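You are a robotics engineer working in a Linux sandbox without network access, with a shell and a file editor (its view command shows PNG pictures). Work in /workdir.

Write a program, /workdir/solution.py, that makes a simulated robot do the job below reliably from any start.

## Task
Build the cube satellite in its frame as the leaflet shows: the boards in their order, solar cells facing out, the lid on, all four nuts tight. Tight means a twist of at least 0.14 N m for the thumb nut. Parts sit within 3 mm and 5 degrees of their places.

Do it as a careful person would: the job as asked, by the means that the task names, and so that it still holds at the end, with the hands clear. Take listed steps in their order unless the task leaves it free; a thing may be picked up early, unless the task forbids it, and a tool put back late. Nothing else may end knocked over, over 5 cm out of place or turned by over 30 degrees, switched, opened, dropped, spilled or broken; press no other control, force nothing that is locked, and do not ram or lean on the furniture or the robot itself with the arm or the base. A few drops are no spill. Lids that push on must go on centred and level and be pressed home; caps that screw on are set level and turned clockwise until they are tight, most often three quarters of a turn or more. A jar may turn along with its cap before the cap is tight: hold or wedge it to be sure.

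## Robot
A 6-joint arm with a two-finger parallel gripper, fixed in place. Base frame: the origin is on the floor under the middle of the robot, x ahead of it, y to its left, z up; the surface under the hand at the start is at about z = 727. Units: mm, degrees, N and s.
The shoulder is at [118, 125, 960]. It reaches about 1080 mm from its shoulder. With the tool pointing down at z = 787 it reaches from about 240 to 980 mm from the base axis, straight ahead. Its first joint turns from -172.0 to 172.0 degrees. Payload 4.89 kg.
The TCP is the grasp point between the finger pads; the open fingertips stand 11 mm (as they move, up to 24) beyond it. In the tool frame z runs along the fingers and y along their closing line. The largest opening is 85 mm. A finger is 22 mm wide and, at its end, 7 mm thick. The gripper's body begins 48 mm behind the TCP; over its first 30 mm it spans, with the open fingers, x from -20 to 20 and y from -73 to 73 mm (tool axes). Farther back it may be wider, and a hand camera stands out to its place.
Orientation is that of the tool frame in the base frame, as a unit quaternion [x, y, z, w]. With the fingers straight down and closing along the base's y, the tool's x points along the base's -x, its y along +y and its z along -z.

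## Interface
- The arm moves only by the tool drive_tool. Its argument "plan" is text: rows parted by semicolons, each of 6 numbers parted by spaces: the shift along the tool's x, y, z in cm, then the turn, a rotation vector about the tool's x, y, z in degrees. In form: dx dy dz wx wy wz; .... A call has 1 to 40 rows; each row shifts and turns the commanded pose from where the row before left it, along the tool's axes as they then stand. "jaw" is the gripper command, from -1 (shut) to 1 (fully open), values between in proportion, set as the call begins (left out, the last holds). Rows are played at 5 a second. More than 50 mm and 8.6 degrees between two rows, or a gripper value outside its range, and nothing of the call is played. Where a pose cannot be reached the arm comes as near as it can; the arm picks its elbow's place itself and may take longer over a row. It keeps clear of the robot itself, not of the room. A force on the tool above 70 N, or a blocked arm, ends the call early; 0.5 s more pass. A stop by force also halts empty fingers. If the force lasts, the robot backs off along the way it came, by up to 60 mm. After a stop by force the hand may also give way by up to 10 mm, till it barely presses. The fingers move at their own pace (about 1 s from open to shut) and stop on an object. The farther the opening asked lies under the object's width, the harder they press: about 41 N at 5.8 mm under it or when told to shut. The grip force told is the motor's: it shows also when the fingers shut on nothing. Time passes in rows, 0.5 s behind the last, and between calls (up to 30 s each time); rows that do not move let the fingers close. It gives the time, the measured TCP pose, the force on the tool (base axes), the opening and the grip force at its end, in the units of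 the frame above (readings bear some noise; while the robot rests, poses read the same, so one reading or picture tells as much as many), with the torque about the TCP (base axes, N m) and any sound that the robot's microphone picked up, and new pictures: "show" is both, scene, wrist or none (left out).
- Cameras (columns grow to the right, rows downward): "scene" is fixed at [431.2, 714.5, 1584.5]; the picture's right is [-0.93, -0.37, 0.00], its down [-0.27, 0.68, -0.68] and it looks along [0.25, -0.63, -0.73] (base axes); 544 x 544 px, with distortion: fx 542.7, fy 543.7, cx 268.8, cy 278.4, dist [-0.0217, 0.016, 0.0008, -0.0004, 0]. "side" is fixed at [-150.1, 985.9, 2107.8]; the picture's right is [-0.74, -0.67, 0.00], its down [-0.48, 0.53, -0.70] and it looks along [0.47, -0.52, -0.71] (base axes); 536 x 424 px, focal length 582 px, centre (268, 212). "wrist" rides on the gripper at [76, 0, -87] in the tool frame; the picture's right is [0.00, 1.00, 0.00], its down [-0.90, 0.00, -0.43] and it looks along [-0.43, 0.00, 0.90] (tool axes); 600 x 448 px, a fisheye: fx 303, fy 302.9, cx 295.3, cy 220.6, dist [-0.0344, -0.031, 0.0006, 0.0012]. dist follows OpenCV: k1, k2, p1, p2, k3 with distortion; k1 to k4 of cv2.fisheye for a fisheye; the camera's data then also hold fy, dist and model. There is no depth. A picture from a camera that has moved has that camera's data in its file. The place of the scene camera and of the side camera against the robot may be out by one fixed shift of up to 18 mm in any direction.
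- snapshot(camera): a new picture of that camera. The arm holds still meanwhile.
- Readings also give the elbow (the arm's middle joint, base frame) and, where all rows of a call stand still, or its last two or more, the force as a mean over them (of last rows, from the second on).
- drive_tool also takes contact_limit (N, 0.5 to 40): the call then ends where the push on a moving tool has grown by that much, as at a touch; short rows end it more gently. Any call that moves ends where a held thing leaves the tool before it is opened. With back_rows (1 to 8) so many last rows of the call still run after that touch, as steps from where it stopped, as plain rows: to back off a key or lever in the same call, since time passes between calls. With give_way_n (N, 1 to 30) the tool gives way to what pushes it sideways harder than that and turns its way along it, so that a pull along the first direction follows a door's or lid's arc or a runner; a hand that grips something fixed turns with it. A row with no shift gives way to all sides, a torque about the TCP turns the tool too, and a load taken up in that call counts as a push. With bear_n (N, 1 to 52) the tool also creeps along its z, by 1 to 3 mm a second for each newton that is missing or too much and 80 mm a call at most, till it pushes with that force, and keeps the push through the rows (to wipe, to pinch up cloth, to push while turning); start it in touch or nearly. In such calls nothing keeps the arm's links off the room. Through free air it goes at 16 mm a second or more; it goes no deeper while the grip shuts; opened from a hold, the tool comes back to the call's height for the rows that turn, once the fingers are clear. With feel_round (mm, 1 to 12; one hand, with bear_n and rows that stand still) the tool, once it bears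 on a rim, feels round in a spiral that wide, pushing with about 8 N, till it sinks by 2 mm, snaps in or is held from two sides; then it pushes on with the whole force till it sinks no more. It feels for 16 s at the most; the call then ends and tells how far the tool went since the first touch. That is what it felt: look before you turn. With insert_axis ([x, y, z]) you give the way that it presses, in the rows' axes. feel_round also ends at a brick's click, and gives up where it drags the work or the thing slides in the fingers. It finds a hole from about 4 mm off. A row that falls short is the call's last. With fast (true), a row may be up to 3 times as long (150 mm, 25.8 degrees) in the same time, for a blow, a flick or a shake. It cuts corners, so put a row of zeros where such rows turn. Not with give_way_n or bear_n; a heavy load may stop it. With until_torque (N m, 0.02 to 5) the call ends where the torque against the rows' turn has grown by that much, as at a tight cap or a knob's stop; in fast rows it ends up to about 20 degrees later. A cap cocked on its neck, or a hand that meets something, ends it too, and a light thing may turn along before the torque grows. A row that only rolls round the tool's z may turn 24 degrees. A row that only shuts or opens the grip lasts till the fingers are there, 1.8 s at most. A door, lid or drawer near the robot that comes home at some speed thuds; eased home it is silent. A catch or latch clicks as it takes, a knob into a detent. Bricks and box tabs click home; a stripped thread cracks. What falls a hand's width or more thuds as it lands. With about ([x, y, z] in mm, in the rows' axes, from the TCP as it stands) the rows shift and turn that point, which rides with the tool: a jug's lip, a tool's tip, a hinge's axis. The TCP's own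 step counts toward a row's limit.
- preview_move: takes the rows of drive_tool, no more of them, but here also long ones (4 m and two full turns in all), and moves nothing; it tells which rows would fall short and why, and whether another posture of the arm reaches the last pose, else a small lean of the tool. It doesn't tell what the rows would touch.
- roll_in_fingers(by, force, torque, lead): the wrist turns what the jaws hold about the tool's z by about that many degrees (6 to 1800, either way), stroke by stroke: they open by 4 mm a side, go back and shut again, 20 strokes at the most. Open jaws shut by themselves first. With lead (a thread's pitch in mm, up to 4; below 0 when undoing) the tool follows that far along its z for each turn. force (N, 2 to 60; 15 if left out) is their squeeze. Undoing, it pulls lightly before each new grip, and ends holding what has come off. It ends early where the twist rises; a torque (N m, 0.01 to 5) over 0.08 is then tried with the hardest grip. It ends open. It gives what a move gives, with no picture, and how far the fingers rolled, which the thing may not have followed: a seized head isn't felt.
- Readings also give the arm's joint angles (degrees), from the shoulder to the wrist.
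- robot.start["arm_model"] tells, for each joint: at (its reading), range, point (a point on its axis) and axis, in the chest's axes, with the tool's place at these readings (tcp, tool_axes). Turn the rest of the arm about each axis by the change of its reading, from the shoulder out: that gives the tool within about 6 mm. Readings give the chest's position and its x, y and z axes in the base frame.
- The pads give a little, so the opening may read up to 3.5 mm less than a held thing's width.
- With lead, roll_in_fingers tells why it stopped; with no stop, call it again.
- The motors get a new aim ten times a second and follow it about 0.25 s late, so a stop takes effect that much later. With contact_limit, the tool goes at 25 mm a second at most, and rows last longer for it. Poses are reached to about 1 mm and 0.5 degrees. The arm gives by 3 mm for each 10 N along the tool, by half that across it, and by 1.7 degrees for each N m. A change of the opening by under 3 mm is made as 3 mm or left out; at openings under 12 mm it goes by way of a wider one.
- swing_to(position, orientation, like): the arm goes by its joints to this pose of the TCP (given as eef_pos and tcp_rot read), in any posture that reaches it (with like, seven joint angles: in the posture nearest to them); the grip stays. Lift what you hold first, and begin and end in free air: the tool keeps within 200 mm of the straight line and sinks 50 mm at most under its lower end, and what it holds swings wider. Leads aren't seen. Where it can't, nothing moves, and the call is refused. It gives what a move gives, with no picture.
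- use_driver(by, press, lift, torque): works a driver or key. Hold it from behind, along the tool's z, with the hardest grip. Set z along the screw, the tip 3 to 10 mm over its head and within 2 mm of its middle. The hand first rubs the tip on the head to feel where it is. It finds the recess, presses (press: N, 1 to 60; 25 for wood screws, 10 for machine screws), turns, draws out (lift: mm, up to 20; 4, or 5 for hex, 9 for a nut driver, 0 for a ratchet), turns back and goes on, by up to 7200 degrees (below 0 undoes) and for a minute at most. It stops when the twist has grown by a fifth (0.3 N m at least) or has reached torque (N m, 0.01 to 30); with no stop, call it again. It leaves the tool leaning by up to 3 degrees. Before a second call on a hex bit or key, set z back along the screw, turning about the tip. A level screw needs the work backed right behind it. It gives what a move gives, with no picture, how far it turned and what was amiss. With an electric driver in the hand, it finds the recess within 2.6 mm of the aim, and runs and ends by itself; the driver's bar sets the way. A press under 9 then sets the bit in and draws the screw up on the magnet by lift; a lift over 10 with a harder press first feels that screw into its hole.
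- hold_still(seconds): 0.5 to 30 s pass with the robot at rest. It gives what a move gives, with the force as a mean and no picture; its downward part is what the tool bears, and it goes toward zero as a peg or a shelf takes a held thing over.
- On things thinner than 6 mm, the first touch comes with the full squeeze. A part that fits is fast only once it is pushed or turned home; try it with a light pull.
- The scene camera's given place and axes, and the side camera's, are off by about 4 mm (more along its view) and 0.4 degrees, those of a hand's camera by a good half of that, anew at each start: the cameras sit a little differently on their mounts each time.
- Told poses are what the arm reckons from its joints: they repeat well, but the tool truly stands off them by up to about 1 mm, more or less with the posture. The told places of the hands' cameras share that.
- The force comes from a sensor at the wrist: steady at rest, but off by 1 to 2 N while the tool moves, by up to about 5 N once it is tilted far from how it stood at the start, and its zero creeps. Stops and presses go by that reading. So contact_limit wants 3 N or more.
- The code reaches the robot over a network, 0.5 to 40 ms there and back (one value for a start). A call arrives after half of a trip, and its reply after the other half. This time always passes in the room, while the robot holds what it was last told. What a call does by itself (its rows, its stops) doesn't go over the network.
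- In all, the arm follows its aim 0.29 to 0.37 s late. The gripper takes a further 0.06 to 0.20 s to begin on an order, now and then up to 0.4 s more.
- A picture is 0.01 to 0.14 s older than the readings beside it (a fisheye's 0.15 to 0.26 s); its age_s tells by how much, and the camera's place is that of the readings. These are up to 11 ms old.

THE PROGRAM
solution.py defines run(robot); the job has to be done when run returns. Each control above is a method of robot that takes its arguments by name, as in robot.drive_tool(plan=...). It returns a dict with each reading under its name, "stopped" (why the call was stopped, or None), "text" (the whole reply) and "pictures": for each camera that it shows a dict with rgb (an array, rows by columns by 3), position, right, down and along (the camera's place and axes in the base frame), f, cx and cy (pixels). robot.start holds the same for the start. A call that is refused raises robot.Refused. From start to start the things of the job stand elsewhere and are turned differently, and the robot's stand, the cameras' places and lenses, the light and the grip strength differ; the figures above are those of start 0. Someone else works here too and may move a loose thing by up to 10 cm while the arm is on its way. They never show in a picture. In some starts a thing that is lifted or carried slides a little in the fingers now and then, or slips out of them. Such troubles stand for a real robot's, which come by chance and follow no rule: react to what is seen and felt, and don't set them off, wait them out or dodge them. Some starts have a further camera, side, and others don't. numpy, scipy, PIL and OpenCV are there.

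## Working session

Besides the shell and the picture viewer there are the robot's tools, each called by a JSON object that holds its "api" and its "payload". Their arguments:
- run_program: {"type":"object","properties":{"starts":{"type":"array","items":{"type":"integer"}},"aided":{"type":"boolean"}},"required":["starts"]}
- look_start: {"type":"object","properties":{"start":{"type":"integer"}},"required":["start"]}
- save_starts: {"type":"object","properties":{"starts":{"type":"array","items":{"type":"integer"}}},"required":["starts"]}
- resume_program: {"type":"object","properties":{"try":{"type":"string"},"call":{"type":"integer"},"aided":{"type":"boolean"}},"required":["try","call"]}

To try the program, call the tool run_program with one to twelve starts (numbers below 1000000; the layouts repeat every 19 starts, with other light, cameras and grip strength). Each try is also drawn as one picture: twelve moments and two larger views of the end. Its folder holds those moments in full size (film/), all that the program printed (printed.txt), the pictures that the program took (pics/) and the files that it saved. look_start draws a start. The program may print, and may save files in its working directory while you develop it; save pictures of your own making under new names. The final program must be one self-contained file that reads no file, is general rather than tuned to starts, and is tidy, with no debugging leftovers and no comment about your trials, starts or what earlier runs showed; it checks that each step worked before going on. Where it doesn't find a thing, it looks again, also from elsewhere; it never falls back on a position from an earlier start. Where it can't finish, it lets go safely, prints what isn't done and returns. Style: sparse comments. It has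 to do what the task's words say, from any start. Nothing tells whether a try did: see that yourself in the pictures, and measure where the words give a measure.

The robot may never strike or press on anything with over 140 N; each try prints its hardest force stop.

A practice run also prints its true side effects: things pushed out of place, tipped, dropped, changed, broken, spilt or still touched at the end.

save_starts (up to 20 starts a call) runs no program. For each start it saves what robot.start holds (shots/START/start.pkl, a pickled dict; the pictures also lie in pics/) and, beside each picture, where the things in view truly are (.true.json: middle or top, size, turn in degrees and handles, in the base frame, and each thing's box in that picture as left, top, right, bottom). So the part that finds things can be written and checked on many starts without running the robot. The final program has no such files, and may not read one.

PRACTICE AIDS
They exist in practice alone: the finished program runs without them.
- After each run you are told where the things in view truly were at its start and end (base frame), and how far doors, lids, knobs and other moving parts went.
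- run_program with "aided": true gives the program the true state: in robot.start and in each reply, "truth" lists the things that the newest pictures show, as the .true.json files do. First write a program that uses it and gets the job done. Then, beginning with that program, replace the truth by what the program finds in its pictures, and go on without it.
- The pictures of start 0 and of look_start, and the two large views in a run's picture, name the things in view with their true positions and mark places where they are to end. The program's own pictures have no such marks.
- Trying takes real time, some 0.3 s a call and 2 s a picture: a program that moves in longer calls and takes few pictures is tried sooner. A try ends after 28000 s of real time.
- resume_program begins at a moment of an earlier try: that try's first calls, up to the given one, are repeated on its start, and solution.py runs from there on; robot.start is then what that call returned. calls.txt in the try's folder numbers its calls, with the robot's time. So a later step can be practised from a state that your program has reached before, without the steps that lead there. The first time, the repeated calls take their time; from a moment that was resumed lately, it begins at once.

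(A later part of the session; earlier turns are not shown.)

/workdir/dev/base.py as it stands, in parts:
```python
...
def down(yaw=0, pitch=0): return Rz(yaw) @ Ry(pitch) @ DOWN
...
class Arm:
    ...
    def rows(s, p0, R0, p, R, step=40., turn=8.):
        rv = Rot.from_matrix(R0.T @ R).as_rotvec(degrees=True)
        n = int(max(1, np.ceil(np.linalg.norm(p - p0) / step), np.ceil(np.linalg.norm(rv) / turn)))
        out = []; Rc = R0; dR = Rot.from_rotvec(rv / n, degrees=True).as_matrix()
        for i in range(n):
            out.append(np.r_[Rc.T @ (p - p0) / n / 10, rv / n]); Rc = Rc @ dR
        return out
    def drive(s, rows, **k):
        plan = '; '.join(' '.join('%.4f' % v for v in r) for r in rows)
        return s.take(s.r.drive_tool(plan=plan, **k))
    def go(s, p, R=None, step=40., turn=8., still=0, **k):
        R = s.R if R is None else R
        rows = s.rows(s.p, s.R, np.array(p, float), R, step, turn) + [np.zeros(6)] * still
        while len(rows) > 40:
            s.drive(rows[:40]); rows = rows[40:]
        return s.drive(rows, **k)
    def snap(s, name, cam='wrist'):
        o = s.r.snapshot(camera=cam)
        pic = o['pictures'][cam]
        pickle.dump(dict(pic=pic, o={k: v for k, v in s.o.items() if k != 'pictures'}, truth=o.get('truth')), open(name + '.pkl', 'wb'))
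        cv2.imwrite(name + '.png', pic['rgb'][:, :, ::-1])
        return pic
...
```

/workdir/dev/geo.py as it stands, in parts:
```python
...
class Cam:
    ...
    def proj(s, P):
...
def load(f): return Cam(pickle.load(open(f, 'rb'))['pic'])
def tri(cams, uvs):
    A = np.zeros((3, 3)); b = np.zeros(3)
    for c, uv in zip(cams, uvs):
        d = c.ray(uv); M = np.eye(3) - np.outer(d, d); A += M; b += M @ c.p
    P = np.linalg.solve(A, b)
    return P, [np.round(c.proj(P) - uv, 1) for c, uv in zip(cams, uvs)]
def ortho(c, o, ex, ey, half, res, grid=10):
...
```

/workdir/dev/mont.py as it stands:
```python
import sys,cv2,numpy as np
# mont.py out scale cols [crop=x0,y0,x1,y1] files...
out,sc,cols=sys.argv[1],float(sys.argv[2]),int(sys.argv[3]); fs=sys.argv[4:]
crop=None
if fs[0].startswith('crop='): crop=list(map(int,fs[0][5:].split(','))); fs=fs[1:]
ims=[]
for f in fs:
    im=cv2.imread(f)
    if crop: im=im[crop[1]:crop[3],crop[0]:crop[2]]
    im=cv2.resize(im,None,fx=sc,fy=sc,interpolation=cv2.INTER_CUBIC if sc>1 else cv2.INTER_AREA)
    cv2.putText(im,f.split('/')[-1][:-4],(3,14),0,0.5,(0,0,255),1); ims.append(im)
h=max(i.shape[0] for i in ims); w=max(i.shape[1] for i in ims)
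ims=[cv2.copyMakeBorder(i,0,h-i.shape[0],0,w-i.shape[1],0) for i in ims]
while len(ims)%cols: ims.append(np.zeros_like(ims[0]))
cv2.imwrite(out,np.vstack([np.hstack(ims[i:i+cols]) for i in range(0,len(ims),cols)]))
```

```bash
cd /workdir; cat > dev/e2.py <<'EOF'
def show(a, tag, tp=None, tR=None):
    o = a.o
    e = '' if tp is None else (np.round(a.p - tp, 2), np.round(Rot.from_matrix(a.R @ tR.T).as_rotvec(degrees=True), 2))
    print(tag, o['time'], o['eef_pos'], o['tcp_rot'], o['wrist_force'], o['grip_width'], o['stopped'], e)
def run(robot):
    a = Arm(robot)
    for tp, yaw in (([815, 70, 900], 0), ([815, 70, 900], 90), ([700, 200, 850], -40)):
        tp = np.array(tp, float); tR = down(yaw)
        a.go(tp, tR); show(a, 'go', tp, tR)
        for i in range(2):
            a.drive([np.zeros(6)]); show(a, 'zero', tp, tR)
        for i in range(4):
            a.go(tp, tR); show(a, 'corr', tp, tR)
        for i in range(4):
            a.drive([[0.02, 0, 0, 0, 0, 0]]); show(a, 'x.2', tp, tR)
        for i in range(3):
            a.drive([[0, 0, 0.5, 0, 0, 0]] * 2); show(a, 'z10', tp, tR)
    a.go([600, 0, 900], down(0))
    for j in (1, .5, 0, -.5, -.8, -1):
        a.drive([np.zeros(6)], jaw=j); show(a, 'jaw%s' % j)
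        a.snap('jaw%d' % round(j * 10))
    print(a.o['text'])
    print(robot.preview_move(plan='-40 0 0 0 0 0')['text'])
    print(robot.preview_move(plan='-40 0 0 0 0 0').keys())
    F = np.array([815., 72, 727])
    a.go([700, 72, 950], down(0), jaw=1)
    for yaw in (0, 80, 160, -80, -160):
        if yaw == -80: a.go([815, 72, 900], down(0))
        a.go([815, 72, 900], down(yaw)); a.snap('fr%d' % yaw)
        a.go([815, 72, 865], down(yaw)); a.snap('fl%d' % yaw)
        a.go([815, 72, 900], down(yaw))
EOF
cat dev/base.py dev/e2.py > solution.py
```

```text
(no output)
```

{"api": "run_program", "payload": {"starts": [0]}}

```text
start 0: the program ran to its end; ended at 79 s after 84 calls; force stops 0; side effects: none; picture: runs/004_start0/film.png
truly, at the start (base frame, mm): battery board middle [793.0, 205.0, 749.0], turned 92.0 degrees; computer board middle [755.0, 470.0, 747.0], turned -34.0 degrees; radio board middle [597.0, 307.0, 746.0], turned -148.0 degrees; solar panel middle [735.0, -205.0, 776.0], turned -180.0 degrees; solar panel middle [735.0, -251.0, 776.0], turned -180.0 degrees; solar panel middle [735.0, -299.0, 776.0], turned 180.0 degrees; solar panel middle [735.0, -345.0, 776.0], turned -180.0 degrees; antenna lid middle [610.0, -39.0, 735.0], turned -123.0 degrees; thumb nut middle [739.0, 305.0, 738.0], turned 60.0 degrees; thumb nut middle [630.0, 96.0, 738.0], turned 106.0 degrees; thumb nut middle [636.0, 210.0, 738.0], turned -179.0 degrees; thumb nut middle [784.0, -90.0, 738.0], turned -90.0 degrees
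truly, at the end (base frame, mm): battery board middle [793.0, 205.0, 749.0], turned 92.0 degrees; computer board middle [755.0, 470.0, 747.0], turned -34.0 degrees; radio board middle [597.0, 307.0, 746.0], turned -148.0 degrees; solar panel middle [735.0, -205.0, 776.0], turned -180.0 degrees; solar panel middle [735.0, -251.0, 776.0], turned -180.0 degrees; solar panel middle [735.0, -299.0, 776.0], turned 180.0 degrees; solar panel middle [735.0, -345.0, 776.0], turned -180.0 degrees; antenna lid middle [610.0, -39.0, 735.0], turned -123.0 degrees; thumb nut middle [739.0, 305.0, 738.0], turned 60.0 degrees; thumb nut middle [630.0, 96.0, 738.0], turned 106.0 degrees; thumb nut middle [636.0, 210.0, 738.0], turned -179.0 degrees; thumb nut middle [784.0, -90.0, 738.0], turned -90.0 degrees; leaflet middle [1008.0, 77.0, 860.0], turned -87.0 degrees
ay([-0.4,  1.3, -1. ]), array([ 0.04,  0.11, -0.24]))
corr 36.9 [699.9, 200.0, 850.0] [0.344, 0.939, 0.0, -0.001] [0.0, 0.1, -0.4] 85.1 None (array([-0.1,  0. ,  0. ]), array([ 0.04,  0.11, -0.24]))
x.2 37.7 [699.9, 200.0, 850.0] [0.344, 0.939, 0.0, -0.001] [0.0, 0.2, -0.3] 85.1 None (array([-0.1,  0. ,  0. ]), array([ 0.04,  0.11, -0.24]))
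x.2 38.5 [699.9, 200.0, 850.0] [0.344, 0.939, 0.0, -0.001] [-0.1, 0.1, -0.2] 85.1 None (array([-0.1,  0. ,  0. ]), array([ 0.04,  0.11, -0.24]))
x.2 39.3 [699.9, 200.0, 850.0] [0.344, 0.939, 0.0, -0.001] [0.1, 0.4, 0.0] 85.1 None (array([-0.1,  0. ,  0. ]), array([ 0.04,  0.11, -0.24]))
x.2 40.1 [699.9, 200.0, 850.0] [0.344, 0.939, 0.0, -0.001] [-0.1, 0.1, 0.0] 85.1 None (array([-0.1,  0. ,  0. ]), array([ 0.04,  0.11, -0.24]))
z10 41.2 [700.0, 200.1, 840.5] [0.344, 0.939, 0.0, -0.001] [-0.2, 0.3, 0.5] 85.1 None (array([ 0. ,  0.1, -9.5]), array([ 0.04,  0.11, -0.24]))
z10 42.2 [700.3, 200.3, 830.7] [0.344, 0.939, 0.0, -0.001] [-0.4, 0.2, 0.1] 85.1 None (array([  0.3,   0.3, -19.3]), array([ 0.04,  0.11, -0.24]))
z10 43.2 [700.2, 200.4, 820.5] [0.344, 0.939, 0.0, -0.001] [-0.2, 0.0, 0.3] 85.1 None (array([  0.2,   0.4, -29.5]), array([ 0.04,  0.11, -0.24]))
jaw1 45.8 [600.0, -0.6, 898.3] [-0.003, 1.0, 0.003, 0.001] [-0.3, 0.2, -0.3] 85.1 None 
jaw0.5 47.3 [600.0, -0.6, 898.3] [-0.003, 1.0, 0.003, 0.001] [-0.3, 0.5, -0.4] 64.2 None 
jaw0 48.6 [600.1, -0.7, 898.3] [-0.002, 1.0, 0.002, 0.001] [-0.3, 0.1, 0.0] 42.6 None 
jaw-0.5 49.8 [600.1, -0.6, 898.3] [-0.002, 1.0, 0.002, 0.001] [-0.1, 0.4, 0.3] 21.3 None 
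jaw-0.8 51.1 [600.1, -0.6, 898.3] [-0.002, 1.0, 0.002, 0.001] [-0.3, 0.3, 0.1] 8.4 None 
jaw-1 52.2 [600.1, -0.6, 898.3] [-0.002, 1.0, 0.002, 0.001] [-0.1, 0.4, 0.0] 0.0 None 
time: 52.2
eef_pos: [600.1, -0.6, 898.3]
tcp_rot: [-0.002, 1.0, 0.002, 0.001]
wrist_force: [-0.1, 0.4, 0.0]
mean force: [-0.25, 0.34, 0.03]
moment: [-0.06, -0.02, -0.01]
grip_width: 0.0
gripper_force: 32.6
joint angles: [-14.6, 14.5, 0.0, 111.7, 126.3, 89.7, -14.8]
elbow: [164.0, -19.9, 1372.0]
joints allow a turn about the tool's z of: [190.0, -160.0]
chest position: [-0.0, -0.0, 960.3]
chest axes: [[1.0, 0.0, 0.0], [0.0, 1.0, 0.0], [0.0, 0.0, 1.0]]
would fall short: row 1 (row 1: joint 3 at its end (1 is at the shoulder); short by 32.0 mm and 0.0 degrees; no clear posture reaches the last pose from here; it does with the tool turned by [0.0, -30.0, 0.0] degrees about the base axes)
dict_keys(['stopped', 'text', 'would fall short', 'pictures'])
```

```bash
cd /workdir; cat runs/004*/printed.txt
```

```text
go 2.4 [815.1, 70.3, 899.8] [0.001, 1.0, -0.001, -0.002] [-0.5, 0.4, 0.3] 85.1 None (array([ 0.1,  0.3, -0.2]), array([-0.11,  0.23, -0.11]))
zero 3.2 [815.0, 70.2, 900.0] [0.001, 1.0, 0.0, -0.001] [-0.6, 0.2, 0.1] 85.1 None (array([0. , 0.2, 0. ]), array([ 0.  ,  0.11, -0.11]))
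zero 4.0 [815.0, 70.2, 900.0] [0.001, 1.0, 0.0, -0.001] [-0.4, 0.1, 0.3] 85.1 None (array([0. , 0.2, 0. ]), array([ 0.  ,  0.11, -0.11]))
corr 4.8 [815.0, 70.2, 900.0] [0.001, 1.0, 0.0, -0.001] [-0.5, 0.1, 0.0] 85.1 None (array([0. , 0.2, 0. ]), array([ 0.  ,  0.11, -0.11]))
corr 5.7 [815.0, 70.2, 900.0] [0.001, 1.0, 0.0, -0.001] [-0.5, 0.3, 0.1] 85.1 None (array([0. , 0.2, 0. ]), array([ 0.  ,  0.11, -0.11]))
corr 6.5 [815.0, 69.3, 900.1] [-0.004, 1.0, 0.002, 0.004] [0.0, -0.1, 0.1] 85.1 None (array([ 0. , -0.7,  0.1]), array([ 0.23, -0.46,  0.46]))
corr 7.3 [814.8, 70.2, 900.0] [0.001, 1.0, 0.0, -0.001] [-0.2, 0.1, 0.0] 85.1 None (array([-0.2,  0.2,  0. ]), array([ 0.  ,  0.11, -0.11]))
x.2 8.1 [814.8, 70.2, 900.2] [0.001, 1.0, 0.0, -0.001] [-0.2, 0.2, 0.2] 85.1 None (array([-0.2,  0.2,  0.2]), array([ 0.  ,  0.11, -0.11]))
x.2 8.9 [814.8, 70.2, 900.2] [0.001, 1.0, 0.0, -0.001] [-0.4, 0.1, 0.0] 85.1 None (array([-0.2,  0.2,  0.2]), array([ 0.  ,  0.11, -0.11]))
x.2 9.8 [814.8, 70.2, 900.2] [0.001, 1.0, 0.0, -0.001] [-0.3, 0.2, 0.3] 85.1 None (array([-0.2,  0.2,  0.2]), array([ 0.  ,  0.11, -0.11]))
x.2 10.6 [813.6, 69.8, 900.0] [0.001, 1.0, 0.0, -0.001] [-0.2, 0.2, 0.1] 85.1 None (array([-1.4, -0.2,  0. ]), array([ 0.  ,  0.11, -0.11]))
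z10 11.6 [813.6, 70.0, 890.1] [0.001, 1.0, 0.0, -0.001] [-0.2, -0.1, 0.2] 85.1 None (array([-1.4,  0. , -9.9]), array([ 0.  ,  0.11, -0.11]))
z10 12.6 [814.0, 69.8, 880.6] [0.001, 1.0, 0.0, -0.001] [-0.3, 0.0, 0.3] 85.1 None (array([ -1. ,  -0.2, -19.4]), array([ 0.  ,  0.11, -0.11]))
z10 13.6 [813.6, 70.0, 870.3] [0.001, 1.0, 0.0, -0.001] [-0.4, 0.0, -0.1] 85.1 None (array([ -1.4,   0. , -29.7]), array([ 0.  ,  0.11, -0.11]))
go 16.7 [815.2, 70.5, 900.2] [-0.706, 0.708, -0.002, -0.001] [-0.2, -0.1, -0.5] 85.1 None (array([0.2, 0.5, 0.2]), array([-0.24, -0.08, -0.16]))
zero 17.5 [815.2, 70.5, 900.2] [-0.706, 0.708, -0.002, -0.001] [-0.3, 0.3, -0.4] 85.1 None (array([0.2, 0.5, 0.2]), array([-0.24, -0.08, -0.16]))
zero 18.3 [815.2, 70.5, 900.2] [-0.706, 0.708, -0.002, -0.001] [-0.5, 0.1, -0.3] 85.1 None (array([0.2, 0.5, 0.2]), array([-0.24, -0.08, -0.16]))
corr 19.1 [815.2, 70.5, 900.2] [-0.706, 0.708, -0.002, -0.001] [-0.2, 0.4, -0.4] 85.1 None (array([0.2, 0.5, 0.2]), array([-0.24, -0.08, -0.16]))
corr 19.9 [814.6, 69.4, 899.2] [0.71, -0.705, -0.002, -0.002] [-0.5, -0.1, -0.2] 85.1 None (array([-0.4, -0.6, -0.8]), array([ 0.32, -0.  ,  0.4 ]))
corr 20.8 [815.7, 69.5, 900.3] [-0.706, 0.708, -0.002, -0.001] [-0.6, 0.3, -0.1] 85.1 None (array([ 0.7, -0.5,  0.3]), array([-0.24, -0.08, -0.16]))
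corr 21.6 [814.3, 70.1, 900.3] [-0.706, 0.708, 0.002, 0.002] [-0.5, -0.3, 0.1] 85.1 None (array([-0.7,  0.1,  0.3]), array([ 0.32, -0.  , -0.16]))
x.2 22.4 [814.4, 70.1, 900.2] [-0.706, 0.708, 0.002, 0.002] [-0.3, -0.2, -0.1] 85.1 None (array([-0.6,  0.1,  0.2]), array([ 0.32, -0.  , -0.16]))
x.2 23.2 [814.4, 70.1, 900.2] [-0.706, 0.708, 0.002, 0.002] [-0.2, -0.2, 0.2] 85.1 None (array([-0.6,  0.1,  0.2]), array([ 0.32, -0.  , -0.16]))
x.2 24.0 [814.4, 70.1, 900.2] [-0.706, 0.708, 0.002, 0.002] [-0.3, -0.2, 0.0] 85.1 None (array([-0.6,  0.1,  0.2]), array([ 0.32, -0.  , -0.16]))
x.2 24.9 [814.4, 70.1, 900.2] [-0.706, 0.708, 0.002, 0.002] [-0.5, -0.3, 0.2] 85.1 None (array([-0.6,  0.1,  0.2]), array([ 0.32, -0.  , -0.16]))
z10 25.9 [814.4, 70.2, 890.3] [-0.706, 0.708, 0.002, 0.001] [-0.4, 0.1, 0.5] 85.1 None (array([-0.6,  0.2, -9.7]), array([ 0.24,  0.08, -0.16]))
z10 26.9 [814.7, 70.2, 879.7] [-0.706, 0.708, 0.002, 0.001] [-0.7, 0.1, 0.4] 85.1 None (array([ -0.3,   0.2, -20.3]), array([ 0.24,  0.08, -0.16]))
z10 27.9 [814.4, 70.1, 870.0] [-0.706, 0.708, 0.002, 0.001] [-0.5, 0.0, 0.1] 85.1 None (array([ -0.6,   0.1, -30. ]), array([ 0.24,  0.08, -0.16]))
go 31.9 [699.3, 199.6, 850.3] [0.34, 0.941, 0.001, -0.002] [-0.3, -0.2, 0.0] 85.1 None (array([-0.7, -0.4,  0.3]), array([0.19, 0.18, 0.27]))
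zero 32.8 [699.7, 198.9, 850.3] [0.34, 0.941, 0.0, -0.001] [-0.4, 0.2, 0.1] 85.1 None (array([-0.3, -1.1,  0.3]), array([0.04, 0.11, 0.27]))
zero 33.6 [699.7, 198.9, 850.3] [0.34, 0.941, 0.0, -0.001] [-0.3, 0.1, 0.0] 85.1 None (array([-0.3, -1.1,  0.3]), array([0.04, 0.11, 0.27]))
corr 34.4 [699.5, 200.3, 850.0] [0.343, 0.939, 0.0, -0.001] [-0.4, 0.3, 0.1] 85.1 None (array([-0.5,  0.3,  0. ]), array([ 0.04,  0.11, -0.13]))
corr 35.2 [700.5, 199.0, 850.3] [0.34, 0.941, -0.003, 0.002] [-0.5, 0.3, -0.1] 85.1 None (array([ 0.5, -1. ,  0.3]), array([-0.4 , -0.1 ,  0.27]))
corr 36.0 [699.6, 201.3, 849.0] [0.344, 0.939, 0.0, -0.001] [-0.1, 0.3, 0.2] 85.1 None (array([-0.4,  1.3, -1. ]), array([ 0.04,  0.11, -0.24]))
corr 36.9 [699.9, 200.0, 850.0] [0.344, 0.939, 0.0, -0.001] [0.0, 0.1, -0.4] 85.1 None (array([-0.1,  0. ,  0. ]), array([ 0.04,  0.11, -0.24]))
x.2 37.7 [699.9, 200.0, 850.0] [0.344, 0.939, 0.0, -0.001] [0.0, 0.2, -0.3] 85.1 None (array([-0.1,  0. ,  0. ]), array([ 0.04,  0.11, -0.24]))
x.2 38.5 [699.9, 200.0, 850.0] [0.344, 0.939, 0.0, -0.001] [-0.1, 0.1, -0.2] 85.1 None (array([-0.1,  0. ,  0. ]), array([ 0.04,  0.11, -0.24]))
x.2 39.3 [699.9, 200.0, 850.0] [0.344, 0.939, 0.0, -0.001] [0.1, 0.4, 0.0] 85.1 None (array([-0.1,  0. ,  0. ]), array([ 0.04,  0.11, -0.24]))
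x.2 40.1 [699.9, 200.0, 850.0] [0.344, 0.939, 0.0, -0.001] [-0.1, 0.1, 0.0] 85.1 None (array([-0.1,  0. ,  0. ]), array([ 0.04,  0.11, -0.24]))
z10 41.2 [700.0, 200.1, 840.5] [0.344, 0.939, 0.0, -0.001] [-0.2, 0.3, 0.5] 85.1 None (array([ 0. ,  0.1, -9.5]), array([ 0.04,  0.11, -0.24]))
z10 42.2 [700.3, 200.3, 830.7] [0.344, 0.939, 0.0, -0.001] [-0.4, 0.2, 0.1] 85.1 None (array([  0.3,   0.3, -19.3]), array([ 0.04,  0.11, -0.24]))
z10 43.2 [700.2, 200.4, 820.5] [0.344, 0.939, 0.0, -0.001] [-0.2, 0.0, 0.3] 85.1 None (array([  0.2,   0.4, -29.5]), array([ 0.04,  0.11, -0.24]))
jaw1 45.8 [600.0, -0.6, 898.3] [-0.003, 1.0, 0.003, 0.001] [-0.3, 0.2, -0.3] 85.1 None 
jaw0.5 47.3 [600.0, -0.6, 898.3] [-0.003, 1.0, 0.003, 0.001] [-0.3, 0.5, -0.4] 64.2 None 
jaw0 48.6 [600.1, -0.7, 898.3] [-0.002, 1.0, 0.002, 0.001] [-0.3, 0.1, 0.0] 42.6 None 
jaw-0.5 49.8 [600.1, -0.6, 898.3] [-0.002, 1.0, 0.002, 0.001] [-0.1, 0.4, 0.3] 21.3 None 
jaw-0.8 51.1 [600.1, -0.6, 898.3] [-0.002, 1.0, 0.002, 0.001] [-0.3, 0.3, 0.1] 8.4 None 
jaw-1 52.2 [600.1, -0.6, 898.3] [-0.002, 1.0, 0.002, 0.001] [-0.1, 0.4, 0.0] 0.0 None 
time: 52.2
eef_pos: [600.1, -0.6, 898.3]
tcp_rot: [-0.002, 1.0, 0.002, 0.001]
wrist_force: [-0.1, 0.4, 0.0]
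mean force: [-0.25, 0.34, 0.03]
moment: [-0.06, -0.02, -0.01]
grip_width: 0.0
gripper_force: 32.6
joint angles: [-14.6, 14.5, 0.0, 111.7, 126.3, 89.7, -14.8]
elbow: [164.0, -19.9, 1372.0]
joints allow a turn about the tool's z of: [190.0, -160.0]
chest position: [-0.0, -0.0, 960.3]
chest axes: [[1.0, 0.0, 0.0], [0.0, 1.0, 0.0], [0.0, 0.0, 1.0]]
would fall short: row 1 (row 1: joint 3 at its end (1 is at the shoulder); short by 32.0 mm and 0.0 degrees; no clear posture reaches the last pose from here; it does with the tool turned by [0.0, -30.0, 0.0] degrees about the base axes)
dict_keys(['stopped', 'text', 'would fall short', 'pictures'])
```

```bash
cd /workdir/runs/004_start0; python3 ../../dev/mont.py ../../v/a.png 1.0 3 fr0.png fr80.png fr160.png fl0.png fl-80.png fl-160.png jaw10.png jaw0.png jaw-8.png
```

```text
(no output)
```

View /workdir/v/a.png

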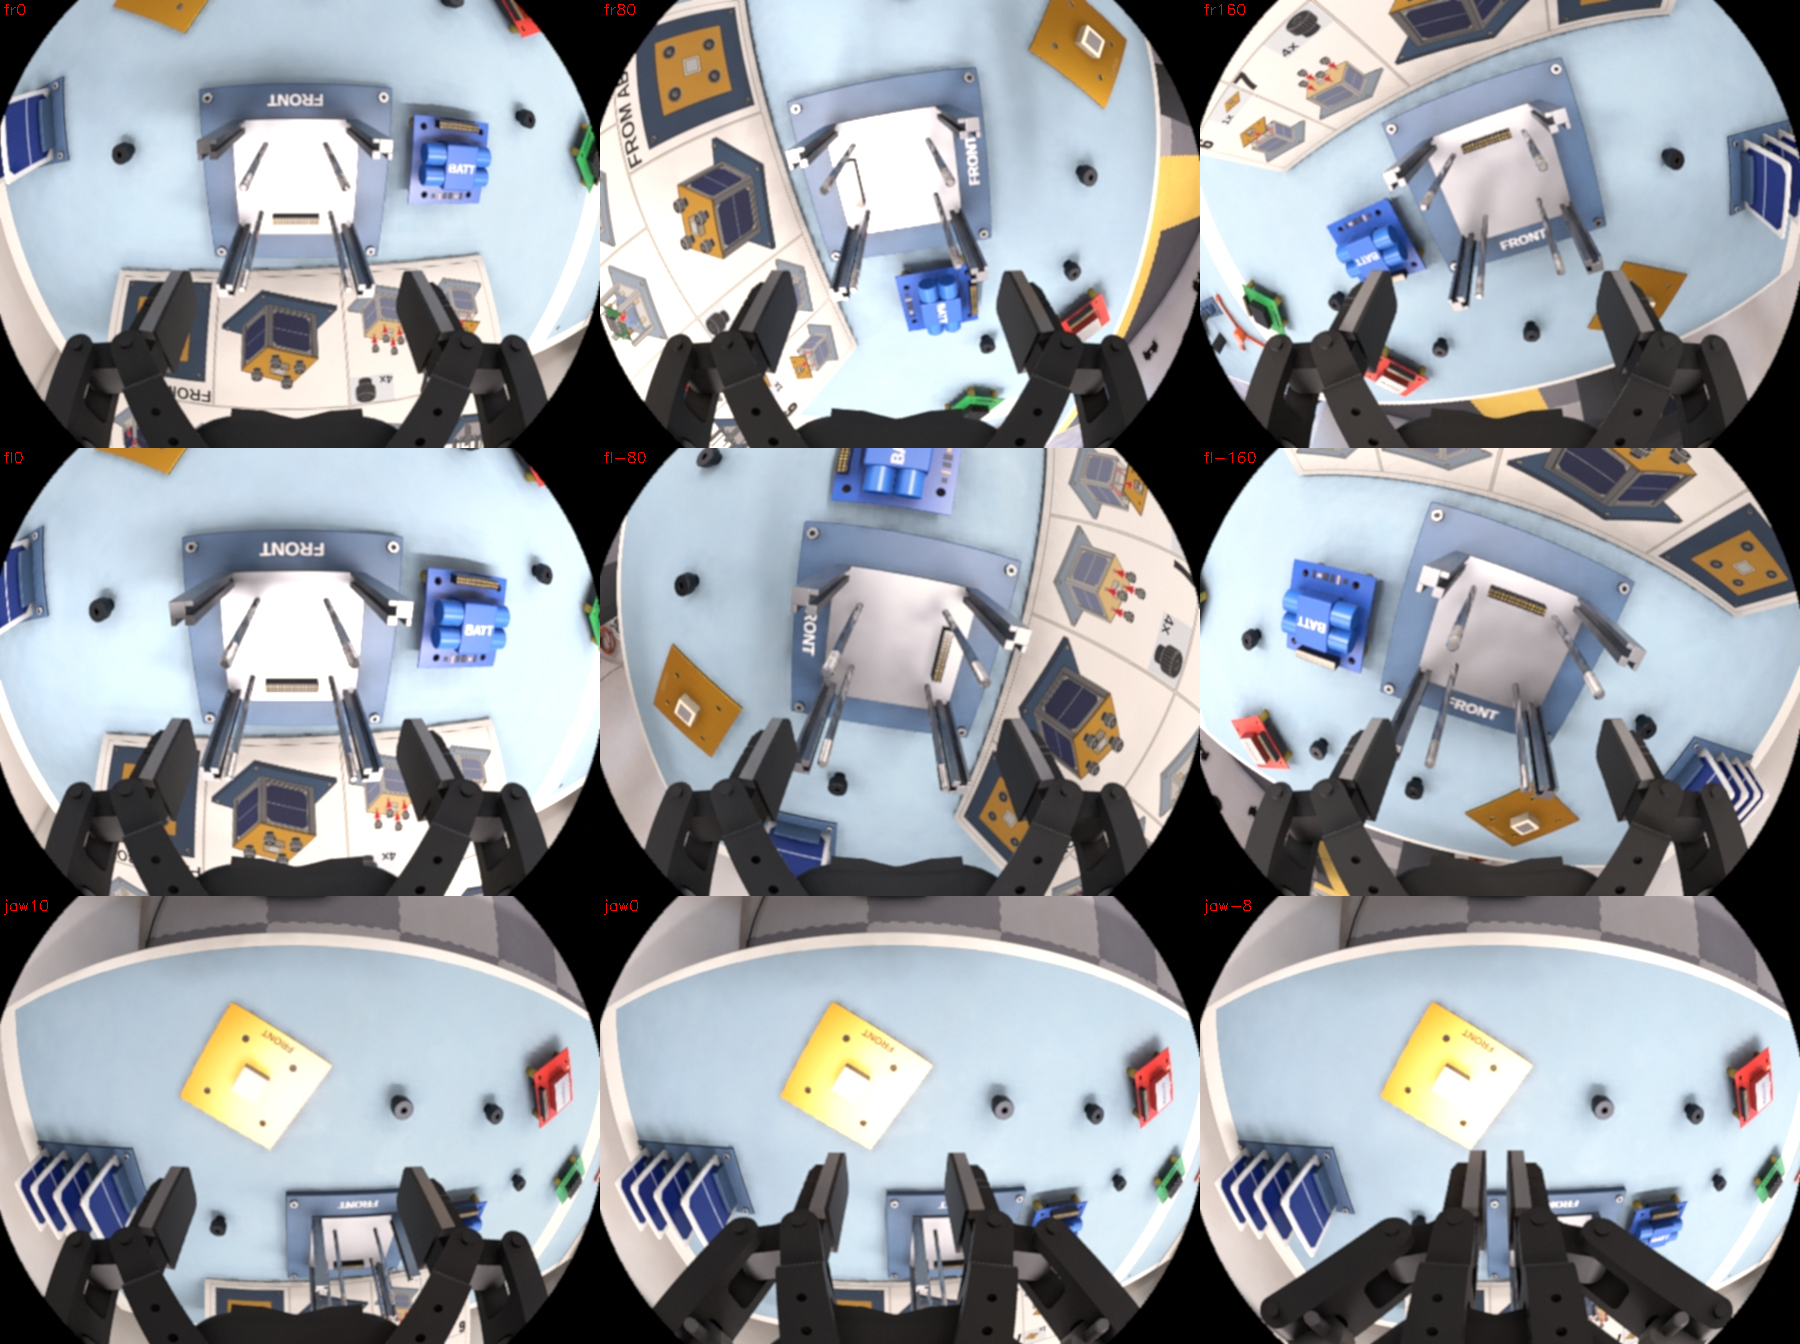

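```bash
cd /workdir; python3 - <<'EOF'
import sys; sys.path.insert(0,'dev')
from geo import *
c=load('runs/003_start0/frame1.pkl')
ims=[]
for (dx,dy) in ((-45,-45),(-45,45),(45,-45),(45,45)):
    ims.append(ortho(c,[815.5+dx,71.7+dy,834.5],[0,1,0],[1,0,0],20,0.1,5))
ims2=[]
c=load('runs/004_start0/fl-80.pkl')
ims2.append(ortho(c,[815.5+45,71.7+45,834.5],[0,1,0],[1,0,0],20,0.1,5))
ims2.append(ortho(c,[815.5+31,71.7+31,840],[0,1,0],[0,0,-1],20,0.1,5))
ims2.append(ortho(c,[815.5-30,71.7-24,840],[1,0,0],[0,0,-1],20,0.1,5))
ims2.append(ortho(c,[815.5+72,71.7+72,740],[0,1,0],[1,0,0],20,0.1,5))
cv2.imwrite('v/a.png',np.vstack([np.hstack(ims),np.hstack(ims2)]))
EOF
```

```text
(no output)
```

View /workdir/v/a.png

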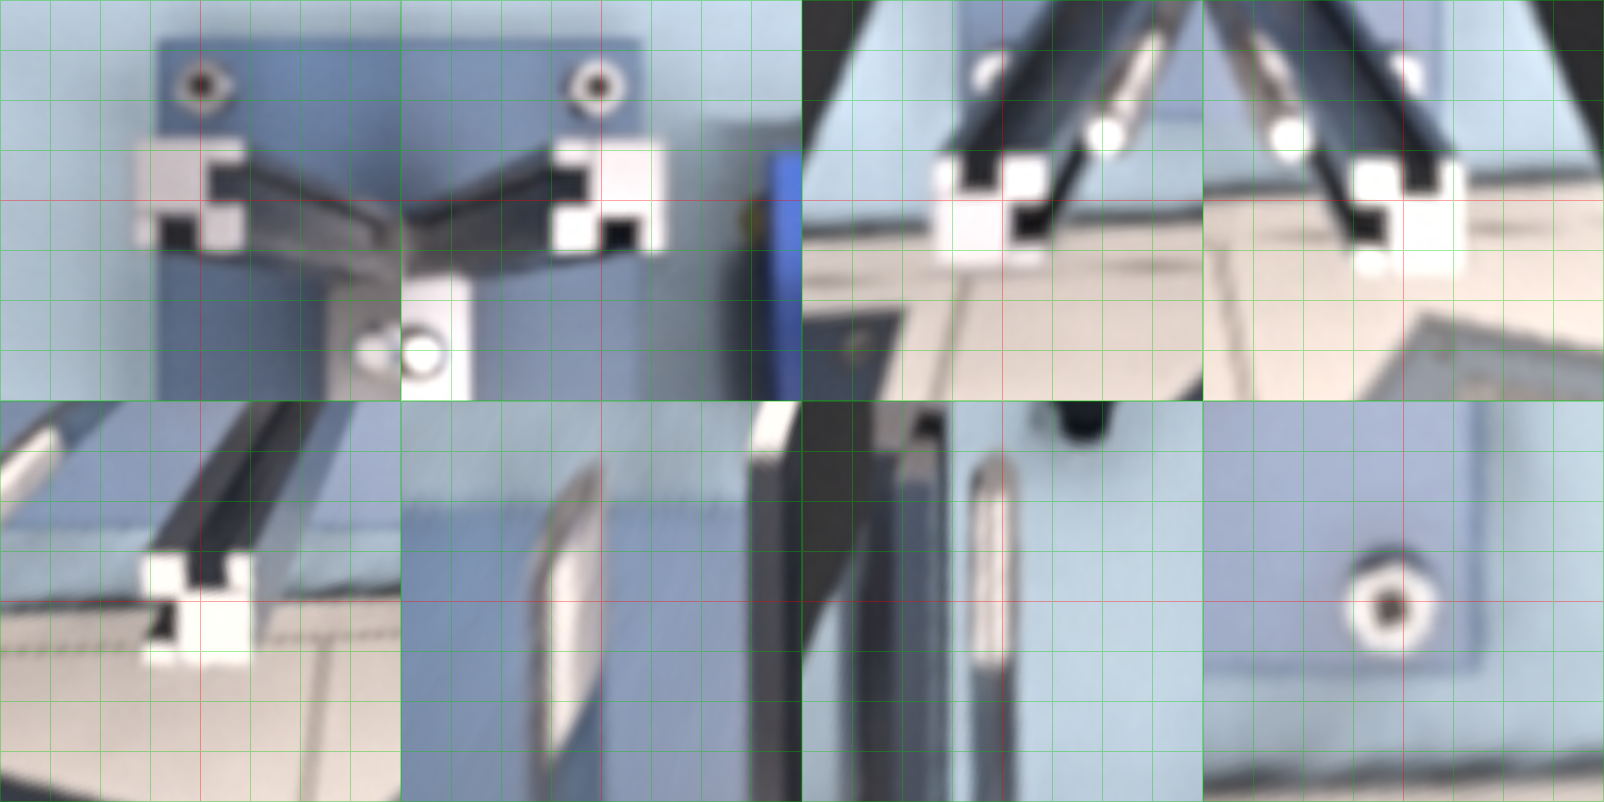

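```bash
cd /workdir; cat > dev/ba0.py <<'EOF'
import sys; sys.path.insert(0,'dev')
from geo import *
from scipy.spatial.transform import Rotation as Rot
from scipy.optimize import least_squares
import copy
def patch(c,o,half,res):
    n=int(half/res); t=np.arange(-n,n+1)*res
    P=np.array(o,float)+t[:,None,None]*np.array([1.,0,0])+t[None,:,None]*np.array([0,1.,0])
    uv=c.proj(P).astype(np.float32)
    return cv2.remap(c.rgb.astype(np.float32),uv[...,0],uv[...,1],cv2.INTER_CUBIC),t
def screw(c,o,rng=5):
    res=.2
    im,t=patch(c,o,rng+4,res); g=im[...,0]
    k=np.arange(-20,21)*res; r=np.hypot(*np.meshgrid(k,k))
    T=cv2.GaussianBlur(((r>1.8)&(r<6)).astype(np.float32),(0,0),3)
    m=(r<3.4).astype(np.float32)
    s=cv2.matchTemplate(g,T,cv2.TM_CCOEFF_NORMED,mask=m)
    s=np.nan_to_num(s)
    i,j=np.unravel_index(s.argmax(),s.shape)
    if 0<i<s.shape[0]-1 and 0<j<s.shape[1]-1:
        di=.5*(s[i-1,j]-s[i+1,j])/(s[i-1,j]-2*s[i,j]+s[i+1,j]); dj=.5*(s[i,j-1]-s[i,j+1])/(s[i,j-1]-2*s[i,j]+s[i,j+1])
    else: return None,0
    P=np.array(o,float)+[t[i+20]+di*res,t[j+20]+dj*res,0]
    return c.proj(P),s.max()
def fix(c,d):
    c=copy.copy(c); c.p=c.p+d[:3]@c.R; c.R=Rot.from_rotvec(d[3:6],degrees=True).as_matrix().T@c.R; return c
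if __name__=='__main__':
    fs=['runs/003_start0/'+n for n in ('frame0','frame1','frame2','frame3','leaf0','top0')]+['runs/004_start0/'+p+str(y) for p in ('fr','fl') for y in (0,80,160,-80,-160)]
    C=[load(f+'.pkl') for f in fs]
    S=np.array([[815.5+a*72,71.7+b*72,740] for a in (-1,1) for b in (-1,1)])
    obs=[]
    for i,c in enumerate(C):
        for j,s in enumerate(S):
            uv,q=screw(c,s)
            if q>.8: obs.append((i,j,uv,q))
    def res(x):
        Cs=[fix(c,x[:6]) for c in C]; P=x[6:].reshape(4,3)
        return np.concatenate([Cs[i].proj(P[j])-uv for i,j,uv,q in obs])
    r=least_squares(res,np.r_[np.zeros(6),S.ravel()],loss='cauchy',f_scale=.3)
    np.set_printoptions(suppress=True,precision=2)
    print(r.x[:6]); print(r.x[6:].reshape(4,3), r.x[6:].reshape(4,3).mean(0))
    for o,e in zip(obs,res(r.x).reshape(-1,2)): print(fs[o[0]][-8:],o[1],round(o[3],2),e,end=' | ')
    print(np.sqrt(np.diag(np.linalg.inv(r.jac.T@r.jac)))*.2)
    np.save('dev/cal0.npy',r.x[:6])
EOF
python3 dev/ba0.py
```

```text
[-0.39 -1.58  3.34 -0.11 -0.05 -0.08]
[[742.81  -0.06 741.27]
 [742.88 142.15 741.03]
 [884.99  -0.11 741.23]
 [885.25 142.11 741.37]] [813.98  71.02 741.23]
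0/frame0 0 0.98 [0.05 0.39] | 0/frame0 1 0.98 [-0.02  0.39] | 0/frame1 0 0.97 [ 0.29 -0.07] | 0/frame1 1 0.98 [ 0.02 -0.04] | 0/frame2 0 0.99 [-0.22 -0.17] | 0/frame2 1 0.97 [ 0.07 -0.41] | 0/frame2 2 0.97 [-0.07  0.21] | 0/frame2 3 0.96 [0.16 0.21] | 0/frame3 0 0.98 [-0.14 -0.01] | 0/frame3 1 0.98 [0.11 0.15] | t0/leaf0 0 0.96 [ 0.01 -0.03] | t0/leaf0 1 0.97 [0.02 0.04] | t0/leaf0 2 0.85 [0.15 0.12] | art0/fr0 0 0.95 [-0.47 -1.09] | art0/fr0 1 0.99 [-0.37 -0.8 ] | art0/fr0 2 0.98 [-0.2  -0.85] | art0/fr0 3 0.92 [-0.29 -1.06] | rt0/fr80 0 0.97 [-0.37  0.02] | rt0/fr80 1 0.99 [ 0.   -0.28] | rt0/fr80 2 0.97 [-0.19  0.03] | t0/fr160 0 0.99 [-0.01  0.26] | t0/fr160 2 0.98 [0.16 0.56] | t0/fr160 3 0.98 [-0.    0.04] | t0/fr-80 0 0.96 [ 0.14 -0.06] | t0/fr-80 1 0.99 [ 0.04 -0.04] | t0/fr-80 2 0.89 [ 0.2  -0.07] | t0/fr-80 3 0.96 [0.01 0.02] | 0/fr-160 1 0.95 [ 0.09 -0.11] | 0/fr-160 2 0.99 [ 0.1  -0.14] | 0/fr-160 3 0.95 [ 0.05 -0.36] | art0/fl0 0 0.96 [0.14 0.12] | art0/fl0 1 0.99 [0.1  0.22] | art0/fl0 2 0.95 [ 0.46 -0.24] | art0/fl0 3 0.94 [ 0.23 -0.01] | rt0/fl80 0 0.99 [-0.08  0.21] | rt0/fl80 1 0.97 [-0.08 -0.02] | rt0/fl80 2 0.97 [-0.11  0.08] | t0/fl160 0 0.98 [ 0.31 -0.07] | t0/fl160 2 0.99 [ 0.17 -0.06] | t0/fl160 3 0.99 [-0.16 -0.08] | t0/fl-80 0 0.98 [-0.56  0.06] | t0/fl-80 1 0.99 [-0.53 -0.19] | t0/fl-80 2 0.85 [-0.26 -0.22] | t0/fl-80 3 0.98 [-0.3  -0.04] | 0/fl-160 0 0.87 [-1.76  6.38] | 0/fl-160 1 0.98 [0.64 0.35] | 0/fl-160 2 0.99 [-0.13  0.57] | 0/fl-160 3 0.99 [0.58 0.39] | [0.31 0.27 0.38 0.06 0.07 0.05 0.15 0.16 0.25 0.16 0.15 0.3  0.2  0.19
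 0.41 0.2  0.18 0.39]
```

```bash
cd /workdir; python3 - <<'EOF'
import sys; sys.path.insert(0,'dev')
from geo import *
from ba0 import fix
np.set_printoptions(suppress=True,precision=2)
cal=np.load('dev/cal0.npy')
d='runs/003_start0/'
C={n:fix(load(d+n+'.pkl'),cal) for n in ('frame0','frame1','frame2','frame3')}
def u(x,y): return np.array([(x%800+.5)/2-.5+100,(y%720+.5)/2-.5+40])
pts={
'rodFL':[(318,361),(1091,365),(290,1196),None],
'rodFR':[(468,363),(1300,367),(491,1196),None],
'rodBL':[(301,542),(1068,614),(290,1348),None],
'rodBR':[(482,544),(1316,614),(490,1348),None],
'postFLout':[(251,305),(998,285),(191,1087),(1022,1157)],
'postFRout':[(535,306),(1389,286),(592,1087),(1361,1157)],
'plateFL':[(241,267),(1008,248),(190,910),(983,890)],
'plateFR':[(546,268),(1379,249),(593,911),(1399,891)],
'rodFLbase':[(347,361),(1133,367),(329,1031),(1131,995)],
'rodFRbase':[(439,361),(1252,367),(452,1031),(1250,995)],
'rodBLbase':[(333,480),(1119,510),(322,1160),None],
}
for k,v in pts.items():
    cs=[c for c,p in zip(C.values(),v) if p]; 
    P,r=tri(cs,[u(*p) for p in v if p]); print(k,P-[814,71,727])
ims=[]
for n,c0,yaw,zs in (('batt',[792,206],92,(750,771)),('radio',[596,308],-148,(750,766)),('comp',[754,471],-34,(750,767))):
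    ex=np.array([np.cos(np.radians(yaw)),np.sin(np.radians(yaw)),0]); ey=np.array([ex[1],-ex[0],0])
    row=[]
    for k in (0,1):
        c=fix(load(d+n+str(k)+'.pkl'),cal)
        row.append(ortho(c,c0+[zs[0]+1],ex,ey,50,0.2,10))
    ims.append(np.vstack(row))
cv2.imwrite('v/a.png',np.hstack(ims))
EOF
```

```text
rodFL [-30.36 -23.36 123.02]
rodFR [-29.93  24.15 122.39]
rodBL [ 30.72 -30.42 120.65]
rodBR [ 31.1   30.51 120.13]
postFLout [-50.54 -50.18 105.87]
postFRout [-50.54  50.5  106.14]
plateFL [-79.84 -79.72   6.73]
plateFR [-79.62  79.95   7.97]
rodFLbase [-29.67 -23.9   14.01]
rodFRbase [-29.8   23.87  14.36]
rodBLbase [ 29.88 -29.98  15.36]
```

View /workdir/v/a.png

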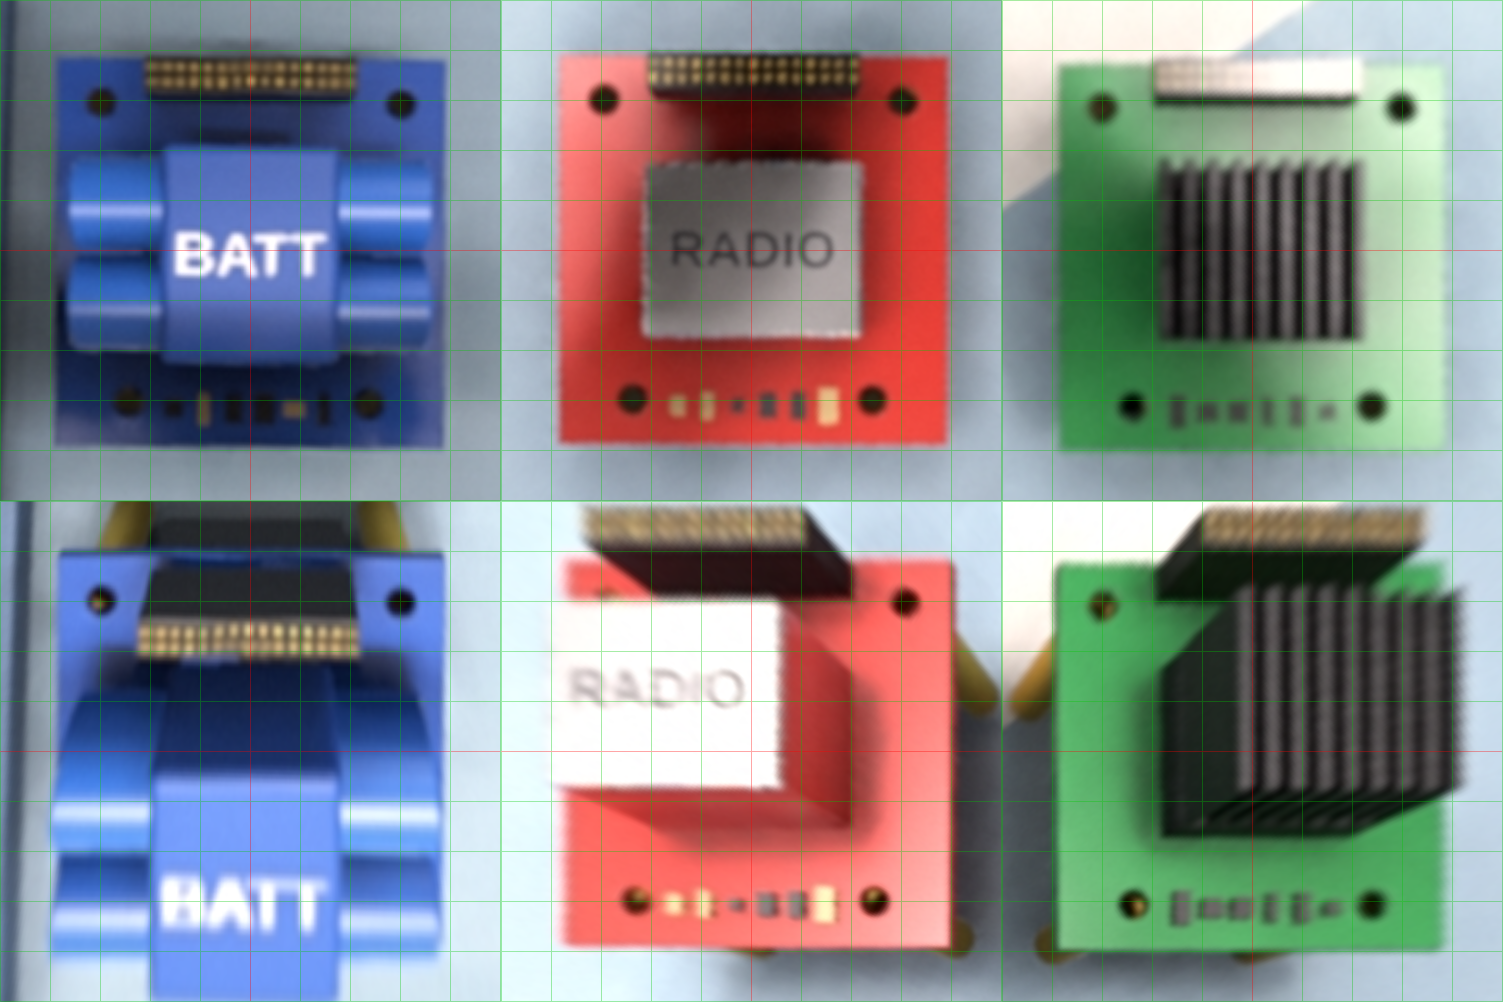

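```bash
cd /workdir; cat > dev/e3.py <<'EOF'
def run(robot):
    np.set_printoptions(suppress=True, precision=2)
    a = Arm(robot); rng = np.random.default_rng(0)
    cp, cR = a.p.copy(), a.R.copy()
    def go(tag, p, R, step=40., turn=8., still=0, **k):
        nonlocal cp, cR
        p = np.array(p, float)
        a.drive(a.rows(cp, cR, p, R, step, turn) + [np.zeros(6)] * still, **k); cp, cR = p, R
        print(tag, a.o['time'], a.p - cp, Rot.from_matrix(a.R @ cR.T).as_rotvec(degrees=True), a.o['stopped'] or '')
    T = np.array([700, 70, 900.])
    for i in range(8):
        go('far', T + rng.uniform(-1, 1, 3) * [100, 200, 20], down(rng.uniform(-90, 90)))
        go('back', T, down(0))
        go('still', T, down(0), still=2)
    for i in range(14):
        go('x+', T + [.2 * i, 0, 0], down(0))
    for i in range(14):
        go('x-', T + [2.6 - .2 * i, 0, 0], down(0))
    for i in range(10):
        go('y+', T + [0, .2 * i, 0], down(0))
    for i in range(10):
        go('yaw', T, down(.1 * i))
    for i in range(6):
        go('up', T + [0, 0, 10], down(0))
        go('dn', T, down(0), step=[2, 2, 5, 5, 10, 10][i])
    for i in range(3):
        go('up', T + [0, 0, 10], down(0))
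        go('dnc', T, down(0), step=2, contact_limit=5)
EOF
cat dev/base.py dev/e3.py > solution.py
```

```text
(no output)
```

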